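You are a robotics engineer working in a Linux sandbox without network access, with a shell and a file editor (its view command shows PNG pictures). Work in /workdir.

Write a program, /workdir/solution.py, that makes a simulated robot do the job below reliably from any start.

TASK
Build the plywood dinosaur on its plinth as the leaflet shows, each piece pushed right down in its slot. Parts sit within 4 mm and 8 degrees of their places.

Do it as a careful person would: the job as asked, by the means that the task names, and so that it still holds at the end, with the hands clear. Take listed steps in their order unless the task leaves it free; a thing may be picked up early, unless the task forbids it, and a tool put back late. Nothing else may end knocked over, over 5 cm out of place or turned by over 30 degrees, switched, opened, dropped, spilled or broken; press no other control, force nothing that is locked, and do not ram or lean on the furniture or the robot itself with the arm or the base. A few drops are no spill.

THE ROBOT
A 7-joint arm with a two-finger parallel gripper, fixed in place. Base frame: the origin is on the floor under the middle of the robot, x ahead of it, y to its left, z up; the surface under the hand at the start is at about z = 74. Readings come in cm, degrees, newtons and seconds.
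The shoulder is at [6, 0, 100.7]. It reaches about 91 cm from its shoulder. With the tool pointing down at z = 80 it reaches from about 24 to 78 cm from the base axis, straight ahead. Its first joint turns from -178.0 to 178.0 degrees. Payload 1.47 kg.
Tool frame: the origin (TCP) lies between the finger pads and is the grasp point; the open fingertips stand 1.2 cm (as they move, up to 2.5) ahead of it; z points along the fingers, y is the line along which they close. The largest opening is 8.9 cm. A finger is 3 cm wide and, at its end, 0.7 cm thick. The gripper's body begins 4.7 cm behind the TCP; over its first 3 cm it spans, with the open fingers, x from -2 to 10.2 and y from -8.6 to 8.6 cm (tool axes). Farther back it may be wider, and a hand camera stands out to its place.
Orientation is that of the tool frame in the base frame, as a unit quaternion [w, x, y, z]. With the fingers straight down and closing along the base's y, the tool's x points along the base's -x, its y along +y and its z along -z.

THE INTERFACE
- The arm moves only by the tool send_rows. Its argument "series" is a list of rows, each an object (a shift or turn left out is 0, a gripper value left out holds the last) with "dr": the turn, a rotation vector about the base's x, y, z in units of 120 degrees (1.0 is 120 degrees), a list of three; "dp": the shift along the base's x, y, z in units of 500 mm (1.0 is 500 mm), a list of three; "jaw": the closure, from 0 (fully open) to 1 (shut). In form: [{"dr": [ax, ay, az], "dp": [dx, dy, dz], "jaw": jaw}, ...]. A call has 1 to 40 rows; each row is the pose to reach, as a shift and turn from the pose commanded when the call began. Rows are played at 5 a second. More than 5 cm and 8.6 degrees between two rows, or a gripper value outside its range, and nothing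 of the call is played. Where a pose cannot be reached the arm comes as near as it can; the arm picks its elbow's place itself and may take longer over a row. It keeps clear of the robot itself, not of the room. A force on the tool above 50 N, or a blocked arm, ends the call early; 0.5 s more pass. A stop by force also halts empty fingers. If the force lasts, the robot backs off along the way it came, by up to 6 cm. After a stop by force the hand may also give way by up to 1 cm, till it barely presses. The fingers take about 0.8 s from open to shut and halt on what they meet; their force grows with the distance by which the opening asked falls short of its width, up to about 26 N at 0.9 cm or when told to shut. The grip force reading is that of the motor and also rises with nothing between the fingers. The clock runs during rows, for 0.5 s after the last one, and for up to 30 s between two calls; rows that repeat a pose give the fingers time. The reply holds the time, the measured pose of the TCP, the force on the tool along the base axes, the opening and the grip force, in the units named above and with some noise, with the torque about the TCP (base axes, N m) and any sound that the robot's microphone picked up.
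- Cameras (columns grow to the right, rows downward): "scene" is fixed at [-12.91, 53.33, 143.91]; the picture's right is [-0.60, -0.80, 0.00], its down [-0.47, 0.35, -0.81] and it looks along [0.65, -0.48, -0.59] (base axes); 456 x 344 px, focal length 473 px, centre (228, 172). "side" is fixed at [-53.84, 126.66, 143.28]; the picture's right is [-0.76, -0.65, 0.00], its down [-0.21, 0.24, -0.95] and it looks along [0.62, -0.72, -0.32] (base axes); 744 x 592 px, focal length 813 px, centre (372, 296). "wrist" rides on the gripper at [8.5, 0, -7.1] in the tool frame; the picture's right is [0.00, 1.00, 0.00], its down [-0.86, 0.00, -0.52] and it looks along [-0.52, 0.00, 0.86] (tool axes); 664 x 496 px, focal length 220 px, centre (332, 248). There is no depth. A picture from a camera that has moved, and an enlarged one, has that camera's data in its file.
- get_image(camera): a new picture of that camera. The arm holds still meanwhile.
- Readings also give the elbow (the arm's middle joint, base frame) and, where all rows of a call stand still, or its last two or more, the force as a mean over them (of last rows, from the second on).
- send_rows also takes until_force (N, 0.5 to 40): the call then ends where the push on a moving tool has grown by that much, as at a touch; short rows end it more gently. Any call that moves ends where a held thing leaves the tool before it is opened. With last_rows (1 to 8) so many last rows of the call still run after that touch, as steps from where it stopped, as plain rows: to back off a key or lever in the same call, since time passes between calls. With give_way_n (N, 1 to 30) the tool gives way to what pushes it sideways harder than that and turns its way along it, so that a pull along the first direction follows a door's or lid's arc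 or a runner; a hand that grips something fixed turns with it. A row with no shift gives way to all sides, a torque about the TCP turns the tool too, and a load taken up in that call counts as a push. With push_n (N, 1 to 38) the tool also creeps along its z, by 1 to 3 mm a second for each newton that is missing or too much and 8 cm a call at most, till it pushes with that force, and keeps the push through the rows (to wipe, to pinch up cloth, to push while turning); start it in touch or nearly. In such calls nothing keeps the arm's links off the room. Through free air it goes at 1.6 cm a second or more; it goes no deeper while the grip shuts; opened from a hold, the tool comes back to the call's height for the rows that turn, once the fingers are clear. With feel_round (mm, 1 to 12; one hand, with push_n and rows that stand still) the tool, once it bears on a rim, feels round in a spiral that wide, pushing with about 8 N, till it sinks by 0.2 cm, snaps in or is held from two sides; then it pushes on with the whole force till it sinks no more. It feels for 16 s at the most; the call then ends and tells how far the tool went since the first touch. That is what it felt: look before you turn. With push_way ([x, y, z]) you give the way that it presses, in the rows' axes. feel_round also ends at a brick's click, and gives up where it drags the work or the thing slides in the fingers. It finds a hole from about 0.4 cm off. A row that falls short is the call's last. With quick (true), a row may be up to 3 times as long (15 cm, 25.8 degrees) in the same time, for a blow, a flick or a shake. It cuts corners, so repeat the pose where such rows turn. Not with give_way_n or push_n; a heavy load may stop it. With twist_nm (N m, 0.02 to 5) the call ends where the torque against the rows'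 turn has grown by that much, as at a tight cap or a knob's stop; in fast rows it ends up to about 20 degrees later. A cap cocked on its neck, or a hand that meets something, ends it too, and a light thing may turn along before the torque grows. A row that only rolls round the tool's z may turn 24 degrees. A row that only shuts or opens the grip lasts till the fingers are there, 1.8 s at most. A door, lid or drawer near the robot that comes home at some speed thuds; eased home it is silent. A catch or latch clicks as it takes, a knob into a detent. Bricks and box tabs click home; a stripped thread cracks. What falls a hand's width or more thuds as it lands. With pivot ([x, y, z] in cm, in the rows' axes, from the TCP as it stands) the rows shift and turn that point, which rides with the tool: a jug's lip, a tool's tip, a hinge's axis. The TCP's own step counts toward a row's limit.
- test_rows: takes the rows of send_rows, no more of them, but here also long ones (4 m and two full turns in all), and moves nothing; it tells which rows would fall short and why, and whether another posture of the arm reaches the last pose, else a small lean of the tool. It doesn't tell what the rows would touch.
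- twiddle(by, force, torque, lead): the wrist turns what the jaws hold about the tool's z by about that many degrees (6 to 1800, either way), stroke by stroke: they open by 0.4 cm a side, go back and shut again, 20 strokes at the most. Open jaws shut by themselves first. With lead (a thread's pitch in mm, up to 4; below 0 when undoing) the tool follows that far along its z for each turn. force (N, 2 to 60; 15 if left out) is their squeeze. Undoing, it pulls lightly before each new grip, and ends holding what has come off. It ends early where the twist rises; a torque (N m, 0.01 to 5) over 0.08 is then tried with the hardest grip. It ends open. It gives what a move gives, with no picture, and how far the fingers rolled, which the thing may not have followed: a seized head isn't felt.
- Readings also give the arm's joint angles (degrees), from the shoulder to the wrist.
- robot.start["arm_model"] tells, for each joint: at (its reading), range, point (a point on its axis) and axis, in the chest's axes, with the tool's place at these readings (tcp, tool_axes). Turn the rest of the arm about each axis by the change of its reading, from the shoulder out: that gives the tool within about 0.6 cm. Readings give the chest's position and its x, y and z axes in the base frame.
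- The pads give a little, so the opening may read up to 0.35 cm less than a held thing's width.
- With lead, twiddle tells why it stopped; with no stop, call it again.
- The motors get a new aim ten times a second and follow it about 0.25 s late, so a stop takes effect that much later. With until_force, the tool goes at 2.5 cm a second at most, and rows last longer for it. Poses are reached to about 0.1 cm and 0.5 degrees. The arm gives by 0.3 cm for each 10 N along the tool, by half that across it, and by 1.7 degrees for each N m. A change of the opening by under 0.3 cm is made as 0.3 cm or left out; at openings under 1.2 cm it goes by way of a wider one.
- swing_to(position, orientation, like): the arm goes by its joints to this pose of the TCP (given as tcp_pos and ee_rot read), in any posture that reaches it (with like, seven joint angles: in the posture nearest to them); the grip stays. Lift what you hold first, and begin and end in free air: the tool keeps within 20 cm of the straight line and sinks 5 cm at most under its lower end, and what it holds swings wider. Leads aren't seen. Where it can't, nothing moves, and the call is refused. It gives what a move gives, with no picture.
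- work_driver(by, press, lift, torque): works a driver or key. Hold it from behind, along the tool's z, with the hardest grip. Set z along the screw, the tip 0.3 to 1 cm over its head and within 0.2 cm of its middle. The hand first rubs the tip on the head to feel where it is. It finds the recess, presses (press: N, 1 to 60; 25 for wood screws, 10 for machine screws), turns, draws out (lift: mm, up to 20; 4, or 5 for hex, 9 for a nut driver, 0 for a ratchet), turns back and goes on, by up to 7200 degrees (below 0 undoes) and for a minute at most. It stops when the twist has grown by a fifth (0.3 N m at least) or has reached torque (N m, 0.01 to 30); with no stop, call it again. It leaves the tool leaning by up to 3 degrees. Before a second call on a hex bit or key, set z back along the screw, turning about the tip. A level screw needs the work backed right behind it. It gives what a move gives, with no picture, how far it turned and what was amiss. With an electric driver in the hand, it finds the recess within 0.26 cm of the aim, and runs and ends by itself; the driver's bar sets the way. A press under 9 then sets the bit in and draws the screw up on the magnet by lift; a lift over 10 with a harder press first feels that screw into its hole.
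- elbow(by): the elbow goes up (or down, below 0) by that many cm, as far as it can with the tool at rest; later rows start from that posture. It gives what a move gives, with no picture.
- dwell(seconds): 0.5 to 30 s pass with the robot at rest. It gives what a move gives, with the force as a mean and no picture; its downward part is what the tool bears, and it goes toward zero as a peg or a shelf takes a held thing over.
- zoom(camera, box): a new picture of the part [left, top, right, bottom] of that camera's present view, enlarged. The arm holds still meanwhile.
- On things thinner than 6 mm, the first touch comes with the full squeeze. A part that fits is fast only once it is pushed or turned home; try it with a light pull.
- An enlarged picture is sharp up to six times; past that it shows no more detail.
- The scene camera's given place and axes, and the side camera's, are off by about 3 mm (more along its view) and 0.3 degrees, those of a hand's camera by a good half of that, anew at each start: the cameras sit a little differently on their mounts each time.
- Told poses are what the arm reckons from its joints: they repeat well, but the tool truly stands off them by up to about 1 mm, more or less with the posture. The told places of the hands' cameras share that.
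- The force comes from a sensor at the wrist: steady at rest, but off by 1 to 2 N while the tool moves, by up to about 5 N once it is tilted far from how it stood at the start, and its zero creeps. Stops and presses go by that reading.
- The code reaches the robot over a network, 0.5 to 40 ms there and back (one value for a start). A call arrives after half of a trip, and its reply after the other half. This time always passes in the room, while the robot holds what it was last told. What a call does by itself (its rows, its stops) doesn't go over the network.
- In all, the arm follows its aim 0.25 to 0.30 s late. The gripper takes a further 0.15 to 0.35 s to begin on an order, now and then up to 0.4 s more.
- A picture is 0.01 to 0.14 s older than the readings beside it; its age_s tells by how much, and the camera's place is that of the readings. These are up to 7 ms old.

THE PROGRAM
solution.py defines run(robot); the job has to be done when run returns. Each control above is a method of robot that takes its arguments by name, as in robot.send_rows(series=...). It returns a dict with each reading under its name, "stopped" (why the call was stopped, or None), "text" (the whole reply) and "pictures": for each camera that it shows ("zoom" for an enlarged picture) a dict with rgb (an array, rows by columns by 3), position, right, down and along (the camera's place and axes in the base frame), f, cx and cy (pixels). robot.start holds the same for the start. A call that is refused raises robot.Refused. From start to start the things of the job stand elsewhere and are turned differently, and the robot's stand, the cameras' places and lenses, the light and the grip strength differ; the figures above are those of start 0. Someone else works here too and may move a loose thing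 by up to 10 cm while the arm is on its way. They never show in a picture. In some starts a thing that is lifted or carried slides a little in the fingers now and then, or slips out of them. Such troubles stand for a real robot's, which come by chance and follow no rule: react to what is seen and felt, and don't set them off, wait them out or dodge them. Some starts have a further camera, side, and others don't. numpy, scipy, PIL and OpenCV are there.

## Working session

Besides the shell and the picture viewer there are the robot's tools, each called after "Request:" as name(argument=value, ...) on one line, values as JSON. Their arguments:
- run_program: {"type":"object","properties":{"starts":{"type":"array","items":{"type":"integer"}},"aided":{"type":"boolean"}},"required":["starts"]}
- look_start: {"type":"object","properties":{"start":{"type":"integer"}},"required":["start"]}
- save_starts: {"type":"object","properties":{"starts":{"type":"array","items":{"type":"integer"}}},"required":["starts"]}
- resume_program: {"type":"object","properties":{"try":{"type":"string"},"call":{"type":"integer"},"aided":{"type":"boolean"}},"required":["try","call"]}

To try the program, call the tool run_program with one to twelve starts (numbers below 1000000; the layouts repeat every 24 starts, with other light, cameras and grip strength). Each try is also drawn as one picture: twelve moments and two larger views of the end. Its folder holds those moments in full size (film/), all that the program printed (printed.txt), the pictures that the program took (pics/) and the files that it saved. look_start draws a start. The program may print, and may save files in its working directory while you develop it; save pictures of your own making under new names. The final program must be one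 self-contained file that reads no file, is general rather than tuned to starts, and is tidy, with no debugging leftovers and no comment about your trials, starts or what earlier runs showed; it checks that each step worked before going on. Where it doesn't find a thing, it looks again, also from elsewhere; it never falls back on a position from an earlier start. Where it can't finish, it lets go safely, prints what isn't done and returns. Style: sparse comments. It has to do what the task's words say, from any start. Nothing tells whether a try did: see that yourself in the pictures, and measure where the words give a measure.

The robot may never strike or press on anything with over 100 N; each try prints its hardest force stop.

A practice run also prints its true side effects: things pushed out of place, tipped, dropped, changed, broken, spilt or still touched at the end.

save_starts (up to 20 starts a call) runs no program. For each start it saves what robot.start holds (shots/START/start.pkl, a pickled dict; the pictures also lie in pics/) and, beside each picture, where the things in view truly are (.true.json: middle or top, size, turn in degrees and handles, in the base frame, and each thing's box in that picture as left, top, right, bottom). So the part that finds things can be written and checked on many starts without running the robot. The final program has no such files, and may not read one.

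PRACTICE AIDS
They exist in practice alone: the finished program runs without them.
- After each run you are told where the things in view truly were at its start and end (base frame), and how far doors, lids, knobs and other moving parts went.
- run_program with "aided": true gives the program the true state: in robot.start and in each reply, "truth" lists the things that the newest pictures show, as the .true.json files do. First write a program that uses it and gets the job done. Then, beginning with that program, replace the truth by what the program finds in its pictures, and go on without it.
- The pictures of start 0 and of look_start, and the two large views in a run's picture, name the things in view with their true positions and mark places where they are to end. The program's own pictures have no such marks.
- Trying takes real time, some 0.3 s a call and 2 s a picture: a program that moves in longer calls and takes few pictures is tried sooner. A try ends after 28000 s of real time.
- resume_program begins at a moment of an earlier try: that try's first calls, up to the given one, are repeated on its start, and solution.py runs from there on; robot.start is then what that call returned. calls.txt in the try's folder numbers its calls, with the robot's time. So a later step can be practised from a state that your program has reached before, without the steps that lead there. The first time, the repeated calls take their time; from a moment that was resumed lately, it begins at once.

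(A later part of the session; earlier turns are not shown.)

Request:
run_program(starts=[192,193,194], aided=true)

```text
start 192: the program ran to its end; ended at 838 s after 452 calls; force stops 0; side effects: none; picture: runs/037_start192/film.png
truly, at the start (base frame, cm): dinosaur plinth middle [53.1, -3.6, 75.0], turned -111.0 degrees; narrow leg piece middle [59.4, 34.3, 78.8], turned -108.0 degrees; wide leg piece middle [55.9, 23.3, 78.8], turned -108.0 degrees; backbone piece middle [30.5, -7.4, 79.4], turned -99.0 degrees; head piece middle [34.3, 21.7, 75.7], turned -84.0 degrees; small rib piece middle [46.8, 37.7, 78.3], turned -108.0 degrees; yellow back plate middle [44.9, -28.6, 77.1], turned -86.0 degrees; yellow back plate middle [50.9, -35.7, 77.1], turned -86.0 degrees; large rib piece middle [53.1, 36.0, 79.0], turned -108.0 degrees; orange back plate middle [45.4, -36.1, 77.7], turned -86.0 degrees; orange back plate middle [50.4, -28.2, 77.7], turned -86.0 degrees; large rib piece middle [49.6, 25.0, 79.0], turned -108.0 degrees; orange back plate middle [51.4, -43.2, 77.7], turned -86.0 degrees; orange back plate middle [56.4, -35.3, 77.7], turned -86.0 degrees; small rib piece middle [43.5, 27.2, 78.3], turned -108.0 degrees; yellow back plate middle [46.0, -43.6, 77.1], turned -86.0 degrees
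truly, at the end (base frame, cm): dinosaur plinth middle [53.1, -3.6, 75.0], turned -111.0 degrees; narrow leg piece middle [56.7, 5.7, 78.8], turned -21.0 degrees; wide leg piece middle [51.2, -8.2, 78.8], turned 159.0 degrees; backbone piece middle [52.4, -5.3, 84.3], turned -111.0 degrees; head piece middle [60.0, 14.1, 84.8], turned -111.0 degrees; small rib piece middle [46.8, 37.7, 78.3], turned -108.0 degrees; yellow back plate middle [44.7, -28.6, 77.1], turned -86.0 degrees; yellow back plate middle [50.8, -35.7, 77.1], turned -86.0 degrees; large rib piece middle [53.1, 36.0, 79.0], turned -108.0 degrees; orange back plate middle [45.3, -36.1, 77.7], turned -86.0 degrees; orange back plate middle [50.2, -28.2, 77.7], turned -86.0 degrees; large rib piece middle [49.6, 25.0, 79.0], turned -108.0 degrees; orange back plate middle [51.4, -43.2, 77.7], turned -86.0 degrees; orange back plate middle [56.3, -35.3, 77.7], turned -86.0 degrees; small rib piece middle [43.5, 27.2, 78.3], turned -108.0 degrees; yellow back plate middle [45.9, -43.6, 77.1], turned -86.0 degrees
The dinosaur is built.

start 193: the program ran to its end; ended at 621 s after 357 calls; force stops 0; side effects: none; picture: runs/037_start193/film.png
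truly, at the start (base frame, cm): dinosaur plinth middle [40.7, 45.9, 75.0], turned -62.0 degrees; narrow leg piece middle [20.8, 81.6, 78.8], turned -46.0 degrees; wide leg piece middle [28.8, 73.4, 78.8], turned -46.0 degrees; backbone piece middle [30.9, 29.9, 79.4], turned -47.0 degrees; head piece middle [18.5, 54.9, 75.7], turned -125.0 degrees; small rib piece middle [11.8, 72.3, 78.3], turned -46.0 degrees; yellow back plate middle [53.4, 24.6, 77.1], turned -61.0 degrees; yellow back plate middle [61.8, 20.8, 77.1], turned -61.0 degrees; large rib piece middle [16.2, 77.0, 79.0], turned -46.0 degrees; orange back plate middle [57.0, 18.1, 77.7], turned -61.0 degrees; orange back plate middle [58.1, 27.3, 77.7], turned -61.0 degrees; large rib piece middle [24.3, 68.6, 79.0], turned -46.0 degrees; orange back plate middle [65.5, 14.3, 77.7], turned -61.0 degrees; orange back plate middle [66.6, 23.5, 77.7], turned -61.0 degrees; small rib piece middle [19.4, 64.3, 78.3], turned -46.0 degrees; yellow back plate middle [60.7, 11.6, 77.1], turned -61.0 degrees
truly, at the end (base frame, cm): dinosaur plinth middle [40.7, 45.9, 75.0], turned -62.0 degrees; narrow leg piece middle [36.0, 54.8, 78.8], turned -152.0 degrees; wide leg piece middle [43.1, 41.5, 78.8], turned 28.0 degrees; backbone piece middle [41.6, 44.2, 84.3], turned -62.0 degrees; head piece middle [31.8, 62.7, 84.8], turned -62.0 degrees; small rib piece middle [10.8, 68.8, 78.3], turned -46.0 degrees; yellow back plate middle [53.4, 24.6, 77.1], turned -61.0 degrees; yellow back plate middle [61.8, 20.8, 77.1], turned -61.0 degrees; large rib piece middle [15.3, 73.5, 79.0], turned -46.0 degrees; orange back plate middle [57.1, 18.1, 77.7], turned -61.0 degrees; orange back plate middle [58.2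, 27.3, 77.7], turned -61.0 degrees; large rib piece middle [23.2, 65.2, 79.0], turned -46.0 degrees; orange back plate middle [65.5, 14.3, 77.7], turned -61.0 degrees; orange back plate middle [66.6, 23.5, 77.7], turned -61.0 degrees; small rib piece middle [18.6, 60.6, 78.3], turned -46.0 degrees; yellow back plate middle [60.7, 11.6, 77.1], turned -61.0 degrees
The dinosaur is built.

start 194: the program ran to its end; ended at 535 s after 315 calls; force stops 0; side effects: none; picture: runs/037_start194/film.png
truly, at the start (base frame, cm): dinosaur plinth middle [46.2, 35.3, 75.0], turned -48.0 degrees; narrow leg piece middle [23.1, 64.7, 78.8], turned -38.0 degrees; wide leg piece middle [32.1, 57.6, 78.8], turned -38.0 degrees; backbone piece middle [30.5, 19.4, 79.4], turned -42.0 degrees; head piece middle [11.3, 47.3, 75.7], turned 76.0 degrees; small rib piece middle [15.4, 54.2, 78.3], turned -38.0 degrees; yellow back plate middle [59.5, 14.1, 77.1], turned -50.0 degrees; yellow back plate middle [68.6, 11.8, 77.1], turned -50.0 degrees; large rib piece middle [19.2, 59.5, 79.0], turned -38.0 degrees; orange back plate middle [64.3, 8.3, 77.7], turned -50.0 degrees; orange back plate middle [63.8, 17.6, 77.7], turned -50.0 degrees; large rib piece middle [28.3, 52.3, 79.0], turned -38.0 degrees; orange back plate middle [73.3, 6.1, 77.7], turned -50.0 degrees; orange back plate middle [72.8, 15.3, 77.7], turned -50.0 degrees; small rib piece middle [24.0, 47.4, 78.3], turned -38.0 degrees; yellow back plate middle [69.1, 2.5, 77.1], turned -50.0 degrees
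truly, at the end (base frame, cm): dinosaur plinth middle [46.2, 35.4, 75.0], turned -48.0 degrees; narrow leg piece middle [39.5, 42.8, 78.8], turned -138.0 degrees; wide leg piece middle [49.6, 31.7, 78.8], turned -138.0 degrees; backbone piece middle [47.5, 33.9, 84.3], turned -48.0 degrees; head piece middle [37.8, 51.4, 75.7], turned 67.0 degrees; small rib piece middle [15.5, 54.3, 78.3], turned -38.0 degrees; yellow back plate middle [59.5, 14.1, 77.1], turned -50.0 degrees; yellow back plate middle [68.6, 11.8, 77.1], turned -50.0 degrees; large rib piece middle [19.3, 59.6, 79.0], turned -38.0 degrees; orange back plate middle [64.3, 8.3, 77.7], turned -50.0 degrees; orange back plate middle [63.8, 17.6, 77.7], turned -50.0 degrees; large rib piece middle [28.3, 52.3, 79.0], turned -38.0 degrees; orange back plate middle [73.4, 6.1, 77.7], turned -50.0 degrees; orange back plate middle [72.8, 15.3, 77.7], turned -50.0 degrees; small rib piece middle [24.1, 47.5, 78.3], turned -38.0 degrees; yellow back plate middle [69.1, 2.6, 77.1], turned -50.0 degrees
The dinosaur is built.
```

```bash
cd /workdir && python3 sd.py 037
```

```text
== 037_start192
  wide leg: SLIP@15 FOUND(0.88 z2.4 s0 #5) CLASP(3.6)@35 down-0.0 SCOOP52@57 OK
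  narrow leg: SLIP@89 FOUND(0.81 z2.3 s0 #16) CLASP(7.4)@105 down0.0 SCOOP52@127 OK
  fern: SLIP@158 FOUND(0.82 z0.4 s0 #27) CLASP(6.6)@174 STOP(ng left the tool; the commanded pose is now the measured one) SLIP@183 CLASP(6.6)@183 spot(0.8,5,0.88 #29) down0.2 SCOOP52@205 WAYOUT@215 OK
  backbone: SLIP@242 FOUND(0.66 z4.5 s90 #39) SCOOP0@258 OK
  head: SLIP@290 FOUND(0.85 z1.3 s90 #46) SCOOP0@306 TIP@316 down0.8 FOUND(0.80 z1.3 s90 #48) SCOOP0@333 TIP@343 down0.1 FOUND(0.80 z1.0 s0 #50) BRING@359 CLASP(3.4)@359 down0.1 BRING@379 CLASP(3.4)@379 down0.1 BRING@399 CLASP(6.7)@399 down0.2 SCOOP0@419 OK
== 037_start193
  wide leg: SLIP@39 FOUND(0.67 z2.4 s0 #9) CLASP(1.9)@59 down0.1 SCOOP52@81 OK
  narrow leg: SLIP@116 FOUND(0.72 z0.4 s0 #20) CLASP(1.8)@132 down0.0 SCOOP52@157 OK
  fern: SLIP@189 FOUND(0.74 z1.5 s26 #32) CLASP(5.0)@205 down0.1 SCOOP52@230 OK
  backbone: SLIP@261 FOUND(0.78 z5.5 s90 #44) SCOOP0@277 OK
  head: SLIP@309 FOUND(0.75 z1.8 s89 #51) SCOOP0@325 OK
== 037_start194
  wide leg: SLIP@20 FOUND(0.80 z4.9 s90 #5) PRESS@36 OK
  narrow leg: SLIP@64 FOUND(0.81 z4.8 s90 #10) PRESS@80 OK
  fern: SLIP@108 FOUND(0.74 z2.1 s0 #15) CLASP(6.2)@124 down-0.0 SCOOP52@146 OK
  backbone: SLIP@178 FOUND(0.36 z0.4 s0 #26) FOUND(0.79 z0.3 s0 #28) CLASP(8.0)@210 hold(0.6,7 #30) UNSEEN@239 UNSEEN@242 down0.0 spot(0.7,3,0.64 #38) SCOOP52@253 OK
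  head: SLIP@290 FOUND(0.78 z1.7 s89 #46) GAVEUP the fallen head cannot be gripped where it lies
```

```bash
cd /workdir && grep -n "" runs/037_start192/log.txt | awk -F: '{print}' | sed -n '/^[0-9]*: *28[0-9] /,$p' | cut -c1-230 | head -80; echo; tail -20 runs/037_start194/log.txt | cut -c1-230; cat om.py t18.py
```

```text
346:  281   fit hold [0. 0. 0. 0. 0. 0.] root [-0.02  0.03  0.04  0.04] piece [ 0.01  0.01  0.01  0.12 -0.    0.11] [0.72 0.77 0.67 0.82 0.76 0.77 0.66 0.76] [042]
347:  281   either [0.75] 
348:  281   scores backbone [0.72 0.76 0.67 0.82] 
349:  281   check backbone [0.01 0.17] 
350:  281 seated [] [043]
351:  281 ===== head 
352:  281 take head [-0.2  0.   1.7] [ 0. -0. -1.] [  35.02   35.91   78.22 -119.71   -0.      0.      0.  ] 
353:  282 play 22 {} 3.84 off [-0.02  0.02 -0.04] F [ 0.7 -0.1  0.2] w 3.79 None 
354:  283 play 15 {'until_force': 4.0} None off [-0.    0.01  0.02] F [ 0.7 -0.1  0.1] w 3.79 None 
355:  285   fit hold [0. 0. 0. 0. 0. 0.] root [ 0.07 -0.05  0.07  0.17] piece [ 0.07 -0.05  0.07 -0.   -0.05  0.17] [0.81 0.84 0.92 0.88 0.81 0.84 0.92 0.88] [044]
356:  286 play 1 {} None off [0.04 0.02 0.01] F [0.8 0.  0.1] w 3.79 None 
357:  287 play 6 {'until_force': 4} None off [0.02 0.04 0.02] F [0.8 0.  0.1] w 3.79 None 
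358:  288 play 1 {} 0 off [0.02 0.04 0.02] F [0.8 0.  0.1] w 1.88 None 
359:  289 play 3 {} None off [0.05 0.02 0.01] F [ 0.7 -0.1  0. ] w 1.88 None 
360:  290 DROP at row 9 of 12 
361:  290 SLIPPED [56.38 14.75 96.09] 2.65 
362:  291 play 8 {} 2.6 off [-0.03  0.01 -0.02] F [0.7 0.1 0. ] w 2.65 None 
363:  295 play 14 {} 2.6 off [-0.   -0.    0.02] F [0.7 0.1 0.3] w 2.65 None 
364:  297 play 13 {} 2.6 off [ 0.02  0.05 -0.02] F [0.7 0.  0.1] w 2.65 None 
365:  298   hunted 0.79 [42.39  9.51 75.32] [ 1.   -0.08 -0.  ] [045]
366:  299 play 6 {} 2.6 off [ 0.   -0.01  0.01] F [ 0.7  0.1 -0.1] w 2.65 None 
367:  303 play 13 {} 2.6 off [0.03 0.04 0.04] F [0.6 0.  0.2] w 2.65 None 
368:  305 play 13 {} 2.6 off [-0.02 -0.05 -0.02] F [0.7 0.1 0.2] w 2.65 None 
369:  306   FOUND 0.85 [42.4   9.49 75.33] [ 1.   -0.07  0.  ] [046]
370:  306 rescue inf inf 
371:  306 SCOOP head 0 2.3 [-0.5  -0.    0.87] [  37.93   15.99   81.28 -110.05    0.05   -7.98    0.  ] 
372:  307 play 4 {} 3.4400000000000004 off [-0.01  0.09 -0.03] F [ 0.5 -0.1  0. ] w 3.44 None 
373:  308 play 14 {'until_force': 4.0} None off [ 0.   -0.06  0.06] F [0.3 0.1 0.1] w 3.44 None 
374:  310   either [0.72, 0.67, 0.62] 
375:  310   spot [-0.01 -0.02  0.02 -1.09  0.09  0.04] [0.88 0.61 0.9  0.9  0.88 0.61 0.9  0.9 ] [047]
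376:  311 play 5 {'until_force': 3} None off [ 0.03  0.01 -0.05] F [0.5 0.1 0.3] w 3.44 None 
377:  312 play 8 {'until_force': 2} None off [-0.02 -0.09  0.01] F [0.4 0.1 0.1] w 3.44 None 
378:  313 play 16 {'until_force': 3} None off [-0.02 -0.01  0.05] F [0.6 0.1 0.2] w 3.44 None 
379:  314 play 1 {} 0 off [-0.02 -0.01  0.05] F [0.4 0.2 0.2] w 1.88 None 
380:  315 play 2 {} None off [-0.02 -0.01  0.05] F [0.4 0.2 0.2] w 1.88 None 
381:  316 play 3 {} None off [-0.03 -0.02  0.04] F [ 0.4  0.1 -0.1] w 1.88 None 
382:  316 TIP head [ 58.32 -19.38  78.05  19.38  42.     0.     0.  ] 
383:  317 ELBOW [-81.8, -12.0, 102.1, 145.8, 6.8, 34.5, 109.5] 
384:  318 play 20 {} None off [ 0.06 -0.1  -0.02] F [ 1.4 -0.2  0.1] w 1.83 None 
385:  319 play 20 {'until_force': 4.0} None off [-0.07  0.08  0.02] F [ 1.4 -0.2  0.4] w 1.83 None 
386:  320 play 3 {'until_force': 3} None off [-0.04  0.06  0.19] F [ 1.4 -0.1  1.1] w 1.83 stopped in row 3: the force on the tool changed by as much as was asked; the commanded pose now lies on the row's line, as far along as the
387:  321 play 16 {'until_force': 2} None off [-0.04  0.04  1.59] F [ 1.6 -0.4  1.2] w 1.83 stopped in row 3: the force on the tool changed by as much as was asked; the commanded pose now lies on the row's line, as far along as th
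388:  321   set down [-0.04  0.04  0.79] 
389:  322 play 1 {} None off [ 0.01  0.   -0.01] F [ 1.4 -0.1  1.2] w 1.83 None 
390:  323 play 1 {} 3.04 off [ 0.    0.   -0.02] F [ 1.4 -0.2  0.5] w 3.04 None 
391:  324 play 8 {'until_force': 4} None off [-0.06 -0.   -0.03] F [ 1.5 -0.3  0.3] w 3.04 None 
392:  325 play 3 {} None off [-0.09 -0.   -0.02] F [ 1.5 -0.4  0.3] w 3.04 None 
393:  326 play 17 {} 2.6 off [-0.04  0.03  0.02] F [ 0.7 -0.1  0.3] w 2.56 None 
394:  330 play 13 {} 2.6 off [ 0.04 -0.1  -0.03] F [ 0.5 -0.1  0.4] w 2.56 None 
395:  332 play 14 {} 2.6 off [0.01 0.13 0.04] F [0.7 0.  0. ] w 2.56 None 
396:  333   FOUND 0.80 [ 60.55 -15.74  75.34] [-0.16  0.99 -0.  ] [048]
397:  333 rescue inf inf 
398:  333 SCOOP head 0 2.3 [-0.5  -0.    0.87] [ 55.91 -16.48  81.3   25.74  -0.25  -7.9    0.  ] 
399:  334 play 16 {} 3.4400000000000004 off [-0.02 -0.07 -0.07] F [ 0.5 -0.1  0.4] w 3.44 None 
400:  335 play 13 {'until_force': 4.0} None off [-0.    0.    0.03] F [0.7 0.3 0.4] w 3.44 None 
401:  337   either [0.82] 
402:  337   spot [-0.    0.01 -0.   -0.08 -0.12 -0.13] [0.93 0.74 0.84 0.88 0.93 0.74 0.84 0.88] [049]
403:  338 play 5 {'until_force': 3} None off [-0.02  0.01  0.01] F [0.6 0.1 0.3] w 3.44 None 
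404:  339 play 9 {'until_force': 2} None off [ 0.01  0.04 -0.03] F [ 0.7 -0.1  0.4] w 3.44 None 
405:  340 play 16 {'until_force': 3} None off [ 0.04  0.08 -0.01] F [0.5 0.1 0.4] w 3.44 None 
406:  341 play 1 {} 0 off [-0.02 -0.   -0.01] F [0.6 0.1 0.3] w 1.83 None 
407:  342 play 2 {} None off [-0.02 -0.01 -0.01] F [0.6 0.  0.4] w 1.83 None 
408:  343 play 3 {} None off [ 0.01 -0.01  0.01] F [0.5 0.  0.2] w 1.83 None 
409:  343 TIP head [ 58.32 -19.38  78.05  19.38  42.     0.     0.  ] 
410:  344 play 12 {} None off [ 0.01  0.02 -0.01] F [ 1.3 -0.4  0.3] w 1.83 None 
411:  345 play 20 {'until_force': 4.0} None off [ 0.    0.01 -0.01] F [ 1.5 -0.2  0.2] w 1.83 None 
412:  346 play 3 {'until_force': 3} None off [-0.01 -0.01  0.  ] F [ 1.5 -0.4  0.2] w 1.83 None 
413:  347 play 14 {'until_force': 2} None off [ 0.   -0.02  0.91] F [ 1.7 -0.5  1. ] w 1.83 stopped in row 8: the force on the tool changed by as much as was asked; the commanded pose now lies on the row's line, as far along as th
414:  347   set down [ 0.   -0.02  0.11] 
415:  348 play 1 {} None off [-0.01  0.   -0.04] F [ 1.7 -0.4  0.8] w 1.83 None 
416:  349 play 1 {} 3.04 off [-0.01  0.   -0.04] F [ 1.5 -0.5  0.4] w 3.04 None 
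417:  350 play 8 {'until_force': 4} None off [-0.04 -0.03 -0.03] F [ 1.5 -0.2  0.4] w 3.04 None 
418:  351 play 3 {} None off [-0.07  0.03 -0.03] F [1.3 0.  0.1] w 3.04 None 
419:  352 play 17 {} 2.6 off [-0.01  0.02 -0.  ] F [ 0.6 -0.1  0.2] w 2.56 None 
420:  356 play 13 {} 2.6 off [ 0.02 -0.04 -0.03] F [ 0.5 -0.2  0.3] w 2.56 None 
421:  358 play 14 {} 2.6 off [0.   0.08 0.01] F [0.7 0.  0.2] w 2.56 None 
422:  359   FOUND 0.80 [ 61.05 -17.93  75.  ] [-0.  0.  1.] [050]
423:  359 rescue inf inf 
424:  359 BRING [ 35.87 -30.95  74.94] 
425:  359 CLASP head 3.3937500000000003 [-1.16  1.52  1.7 ] [-0. -0. -1.] [ 57.66 -18.2   76.47  35.75  -0.     0.     0.  ] 

  306 rescue inf inf 
  306 GAVEUP the fallen head cannot be gripped where it lies 
  306 ===== final 
  307 play 7 {} 2.6 off [-0.11  0.01 -0.03] F [-0.6  0.6  0.5] w 2.65 None 
  311 play 14 {} 2.6 off [ 0.06  0.04 -0.04] F [-0.3  0.4  0.6] w 2.65 None 
  313 play 14 {} 2.6 off [ 0.01 -0.07 -0.01] F [-0.2  0.   0.6] w 2.65 None 
  314   either [0.62, 0.57, 0.52] 
  314   scores wide leg [0.47 0.57 0.65 0.6  0.66 0.62 0.76 0.83 0.49 0.59] 
  314   check wide leg [0.02 0.26] 
  314   either [0.74, 0.69, 0.64] 
  314   scores narrow leg [0.74 0.77 0.82 0.65 0.49 0.02 0.6  0.79 0.63 0.52] 
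  314   check narrow leg [0.02 0.06] 
  314   either [0.67, 0.62, 0.58] 
  314   scores fern [0.55 0.67 0.78 0.54 0.58 0.83 0.87 0.87 0.77 0.55] 
  314   check fern [0.03 0.13] 
  314   either [0.77] 
  314   scores backbone [0.61 0.8  0.92 0.7  0.62 0.68 0.76 0.83 0.79 0.76] 
  314   check backbone [0.02 0.13] 
  314 seated [] [047]
  315 play 1 {} None off [ 0.02  0.   -0.01] F [0.1 0.1 0.7] w 2.65 None 
"""om.py RUN cols start:n[:firstview[:count]] ..."""
import sys,cv2,numpy as np,glob
ims=[]
for a in sys.argv[3:]:
    s,n,f,c=(a.split(':')+['0','2'][len(a.split(':'))-2:])
    i=cv2.imread('/workdir/runs/%s_start%s/o%03d.jpg'%(sys.argv[1],s,int(n)))
    i=i[:,int(f)*525:(int(f)+int(c))*525]; i=np.pad(i,((0,0),(0,1050-i.shape[1]),(0,0))); cv2.putText(i,a,(5,20),0,.7,(0,0,255),2); ims.append(i)
c=int(sys.argv[2]); ims+=[ims[0]*0]*(-len(ims)%c)
im=np.vstack([np.hstack(ims[i:i+c]) for i in range(0,len(ims),c)]); k=min(1,1500/im.shape[1])
cv2.imwrite('/workdir/v/a.png',cv2.resize(im,None,fx=k,fy=k,interpolation=cv2.INTER_AREA))
from dev import *
src=open('t16.py').read(); exec(src[src.index('def render'):src.index("if __name__")])
def fresh(job):
    for b in job.bodies: b.shape=SHAPES[b.name]
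    return job
def last(run):
    f=sorted(glob.glob('/workdir/runs/%s*/d*.pk'%run))[-1]; return fresh(dumper.load(f,globals())[0]),f[-6:-3]
if __name__=='__main__':
    ims=[]
    for r in sys.argv[1:]:
        job,n=last(r)
        for b in job.bodies:
            if b.parent is not None and b.loose:
                ims.append(pair(job,b,'%s %s %s r%.0f'%(r[-3:],n,b.name[:8],job.arm.polar(at(*b.middle)@DOWN)[0])))
    sheet(ims)
```

```bash
cd /workdir && sed -n '425,500p' runs/037_start192/log.txt | grep -v ' play ' | cut -c1-200; python3 t18.py 037_start194; cat src/h_grasp.py
```

```text
  359 CLASP head 3.3937500000000003 [-1.16  1.52  1.7 ] [-0. -0. -1.] [ 57.66 -18.2   76.47  35.75  -0.     0.     0.  ] 
  363   either [0.84] 
  363   spot [ 0.    0.04 -0.02 -0.03 -0.11  0.03] [0.87 0.8  0.89 0.83 0.87 0.8  0.89 0.83] [051]
  366   deep -0.015085327675425475 
  373   set down [ 0.02 -0.01  0.09] 
  379   either [0.84] 
  379   spot [-0.08  0.04  0.02 -0.01  0.58  0.1 ] [0.85 0.82 0.82 0.81 0.85 0.82 0.82 0.81] [052]
  379 rescue inf inf 
  379 BRING [ 35.67 -25.25  74.94] 
  379 CLASP head 3.39375 [-1.16  1.52  1.7 ] [ 0. -0.  1.] [  42.69  -43.19   76.5  -136.23   -0.01   -0.1     0.  ] 
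  383   either [0.83] 
  383   spot [-0.    0.03  0.06  0.02  0.04 -0.06] [0.82 0.83 0.79 0.76 0.82 0.83 0.79 0.76] [053]
  386   deep 0.032842951370295026 
  393   set down [0.01 0.08 0.08] 
  399   either [0.88] 
  399   spot [-0.02  0.05  0.08 -0.02  0.24  0.02] [0.89 0.85 0.87 0.86 0.89 0.85 0.87 0.86] [054]
  399 rescue inf inf 
  399 BRING [34.18  8.46 75.82] 
  399 CLASP head 6.700000000000001 [-1.45  1.58  2.47] [ 1. -0.  0.] [ 36.14 -38.72  76.58   9.22  -0.02 -41.98   0.  ] 
  403   either [0.84] 
  403   spot [ 0.05 -0.02 -0.02  0.01  0.21  0.08] [0.88 0.78 0.85 0.86 0.88 0.78 0.85 0.86] [055]
  406   deep 0.17494648491331688 
  413   set down [0.01 0.03 0.16] 
  419   either [0.94] 
  419   spot [-0.1   0.06  0.02  0.01 -0.16 -0.01] [0.99 0.88 0.81 0.85 0.99 0.88 0.81 0.85] [056]
  419 rescue 1.9477228811328622 inf 
  419 SCOOP head 0 1.35 [ 0. -0. -1.] [ 28.71  17.33  82.33 -17.45  -0.15  -0.12   0.  ] 
# ---------------------------------------------------------------- choosing a grasp

TIP = 2.5


class Relief:
    """The heights of some bodies round a place, as seen from above."""
    CELL, SIZE = 0.25, 560

    def __init__(self, bodies, centre, floor):
        self.corner = centre[:2] - self.CELL * self.SIZE / 2
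        self.fine = np.full((self.SIZE, self.SIZE), floor, np.float32)
        for body in bodies:
            p, T = body.shape.face_points(0.17), body.world
            p = apply(T, p[p[:, 3:] @ T[2, :3] > 0.05, :3])
            np.maximum.at(self.fine, self.cells(p), p[:, 2].astype(np.float32))
        self.near, self.coarse = [cv2.dilate(self.fine, np.ones((n, n), np.uint8)) for n in (5, 7)]

    def cells(self, points):
        return tuple(np.clip((points[..., i] - self.corner[i]) / self.CELL, 0, self.SIZE - 1).astype(int)
                     for i in (0, 1))

    def room(self, height):
        """For each cell, the distance to the nearest one that is higher than this."""
        return self.CELL * cv2.distanceTransform(np.uint8(self.fine < height), cv2.DIST_L2, 5)

    def under(self, poses, points, heights):
        """For each pose, whether all the points that it carries stand above the heights."""
        p = np.float32(points) @ np.float32(poses[:, :3, :3].transpose(0, 2, 1)) + np.float32(poses[:, None, :3, 3])
        return np.all(p[..., 2] > heights[self.cells(p)], 1)

    def clears(self, poses, points, lowest):
        """For each pose, whether the points, none taken as lower than lowest, keep well off the heights."""
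        p = points @ poses[:, :3, :3].transpose(0, 2, 1) + poses[:, None, :3, 3]
        return np.all(np.maximum(p[..., 2], lowest) > self.near[self.cells(p)], 1)

    def admits(self, poses, width, tip=TIP, hollow=False):
        """At which of these poses the hand can come straight down; hollow leaves out what is between the fingers."""
        fingers, palm = hand_points(round(width, 1), round(tip / 0.05) * 0.05, hollow)
        free = self.under(poses, fingers, self.fine)
        free[free] = self.under(poses[free], palm, self.coarse)
        return free


def skin(boxes, step):
    """Points on the leading ends and the sides of boxes: x from, x to, half of y, z from, z to."""
    def spaced(a, b):
        return np.linspace(a, b, int(np.ceil((b - a) / step)) + 1)
    points = []
    for x0, x1, y, z0, z1 in boxes:
        points += itertools.product(spaced(x0, x1), spaced(-y, y), [z1])
        points += itertools.product([x0, x1], spaced(-y, y), spaced(z0, z1)[:-1:2])
        points += itertools.product(spaced(x0, x1)[1:-1], [-y, y], spaced(z0, z1)[:-1:2])
    return np.array(points, np.float32)


@functools.lru_cache(None)
def hand_points(width, tip, hollow):
    w = width / 2
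    fingers = skin([(-1.75, 1.75, w + 0.85, tip - 2.8, tip + 0.25), (-0.9, 0.9, w + 1.5, tip - 1, tip - 0.6)], 0.4)
    palm = skin([(-1.3, 1.3, w + 1.8, -4, tip - 3.2), (-0.6, 0.6, 5.3 + 0.8 * w, -8, -3.2), (-2.7, 2.9, 5.2, -8, -4.2),
                 (-3.8, 3.8, 5.3, -18, -8), (-5.7, -3.8, 3, -12, -7.7), (3, 10.7, 1.5, -12, -6.1),
                 (-6.5, 6.5, 6.5, -30, -18)], 1.5)
    return fingers[np.abs(fingers[:, 1]) >= hollow * (w - 0.2)], palm


def grasps(shape, push_x):
    """Hand poses in a piece's own frame and their costs; upright, deep and over push_x is cheap."""
    if 'grasps' not in shape.cache:
        face = shape.face_points(0.2)
        face = face[face[:, 4] > 0.5, :3]
        top = face[np.abs(face[:, 0] - push_x) < 1.6, 2].max()
        found = []
        for tilt, side, x, z in itertools.product(range(-72, 73, 9), (0, 180), push_x + np.arange(-3.5, 3.6, 0.5),
                                                  top - np.arange(0.4, 3.9, 0.2)):
            G = pose((x, 0, z), (0, tilt, 0)) @ at(yaw=side) @ DOWN @ at(z=-TIP)
            p = apply(inv(G), face)
            held = (np.abs(p[:, 0]) < 1.6) & (p[:, 2] < TIP)
            area = 0.04 * held.sum()
            if area > 1.8 and p[held, 2].min() > TIP - 3.3 and p[:, 2].min() > -4 and G[2, 0] > -0.5:
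                lever = abs(face[held, 0].mean() - push_x)
                found.append((abs(tilt) / 12 + 0.7 * lever + 12 / area, G))
        found.sort(key=lambda g: g[0])
        shape.cache['grasps'] = tuple(np.array(part) for part in zip(*found))
    return shape.cache['grasps']


def strips(shape):
    """Finger-wide strips over a piece, all ways round. Each gives a frame with z along the strip, and in
    that frame the piece's face points, their centre, and the points and normals of the rim within the strip."""
    face = shape.face_points(0.2)
    face = face[face[:, 4] > 0.5, :3] * [1, 0, 1]
    rim = shape.edge_points(0.09)
    rim = rim[rim[:, 10] > 0.5]
    for tilt, aside in itertools.product(range(-180, 180, 10), np.arange(-9, 9.1, 0.5)):
        S = pose(face.mean(0), (0, tilt, 0)) @ DOWN @ at(aside)
        p, r = apply(inv(S), face), apply(inv(S), rim[:, :3])
        inside = np.abs(r[:, 0]) < 1.6
        if np.any(np.abs(p[:, 0]) < 0.6):
            yield S, p, r[inside], rim[inside, 6:9] @ S[:3, :3]


class Pinch:
    """A grasp by the faces, from any side. The pad meets the rim at near, the piece ends at far (along the tool)."""

    def __init__(self, G, near, centre, far, cost, contact):
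        self.G, self.near, self.centre, self.far, self.cost, self.contact = G, near, centre, far, cost, contact

    def cost_at(self, seat):
        tilt = np.degrees(np.arccos(np.clip(-self.G[2, 2], -1, 1)))
        return tilt / 12 + 0.7 * abs(self.contact[0] - seat.push_x) if tilt < 62 else np.inf


def pinches(shape):
    if 'pinches' not in shape.cache:
        found = []
        for (S, p, rim, _), deep in itertools.product(strips(shape), (1.35, 2.3)):
            end = rim[:, 2].min() + deep
            held = p[(np.abs(p[:, 0]) < 1.6) & (p[:, 2] < end)]
            area, centre = 0.04 * len(held), p.mean(0)
            if area > 1.0 and p[:, 2].min() > end - TIP - 4:
                cost = 4 / area + 0.5 * abs(centre[0]) + 0.5 * abs(held[:, 0].mean())
                found += [Pinch(S @ at(z=end - TIP, yaw=side), TIP - deep, centre[2] - end + TIP,
                                p[:, 2].max() - end + TIP, cost, apply(S, held.mean(0))) for side in (0, 180)]
        shape.cache['pinches'] = found
    return shape.cache['pinches']


def rim_holds(points, rim, normals, half):
    """Where fingers that reach half to either side can close on the rim within a strip: cost and both ends."""
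    inside = np.abs(rim[:, 0]) < half
    rim, normals = rim[inside], normals[inside]
    z = np.sort(np.r_[points[np.abs(points[:, 0]) < half + 0.3, 2], rim[:, 2]])
    cuts = np.flatnonzero(np.diff(z) > 2.2)
    for low, high in itertools.product(z[np.r_[0, cuts + 1]], z[np.r_[cuts, -1]]) if len(rim) else []:
        within = (rim[:, 2] >= low) & (rim[:, 2] <= high)
        if not 1 < high - low < 8.15 or not within.any():
            continue
        ends = rim[within, 2].min(), rim[within, 2].max()
        touch = [within & (np.abs(rim[:, 2] - e) < 0.06) for e in ends]
        a, b = [rim[t, 0] for t in touch]
        skew = np.arctan2(max(0, a.min() - b.max(), b.min() - a.max()), ends[1] - ends[0])
        slant = max(np.arcsin(np.abs(normals[t, 0]).min()) * (np.abs(rim[t, 0]).max() > min(half - 0.1, 2 * half - 1))
                    for t in touch)
        lever = np.linalg.norm(points.mean(0) - [(a.mean() + b.mean()) / 2, 0, sum(ends) / 2])
        if max(skew, slant) < np.radians(25) and ends[1] - ends[0] > 1:
            yield (np.degrees(skew + slant) / 8 + lever / 2 + 1 / (0.4 + max(np.ptp(a), np.ptp(b)))
                   + max(high - low - 7, 0)), ends


def clasps(shape):
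    """Grasps by the rim: cost, width, and the hand's pose from over the face at +y and from over the other.
    A hand that leans holds the rim with a corner of each fingertip."""
    if 'clasps' not in shape.cache:
        found = []
        for (S, points, rim, normals), lean in itertools.product(strips(shape), (0, 22, 42)):
            a = np.radians(lean)
            half = min(1.6, shape.thick / np.sin(2 * a + 1e-6))
            for (cost, ends), side in itertools.product(rim_holds(points, rim, normals, half), (1, -1)[:1 + (lean > 0)]):
                width = ends[1] - ends[0]
                hand = (pose((side * (shape.thick * np.tan(a) - half), 0, shape.thick / 2), (0, side * lean, 0))
                        @ at(1.6 * side, 0, -finger_tip(width)))
                found.append((cost + lean / 15, width,
                              [S @ pose((0, 0, sum(ends) / 2), (turn, 0, 0)) @ hand for turn in (-90, 90)]))
        shape.cache['clasps'] = found
    return shape.cache['clasps']
```

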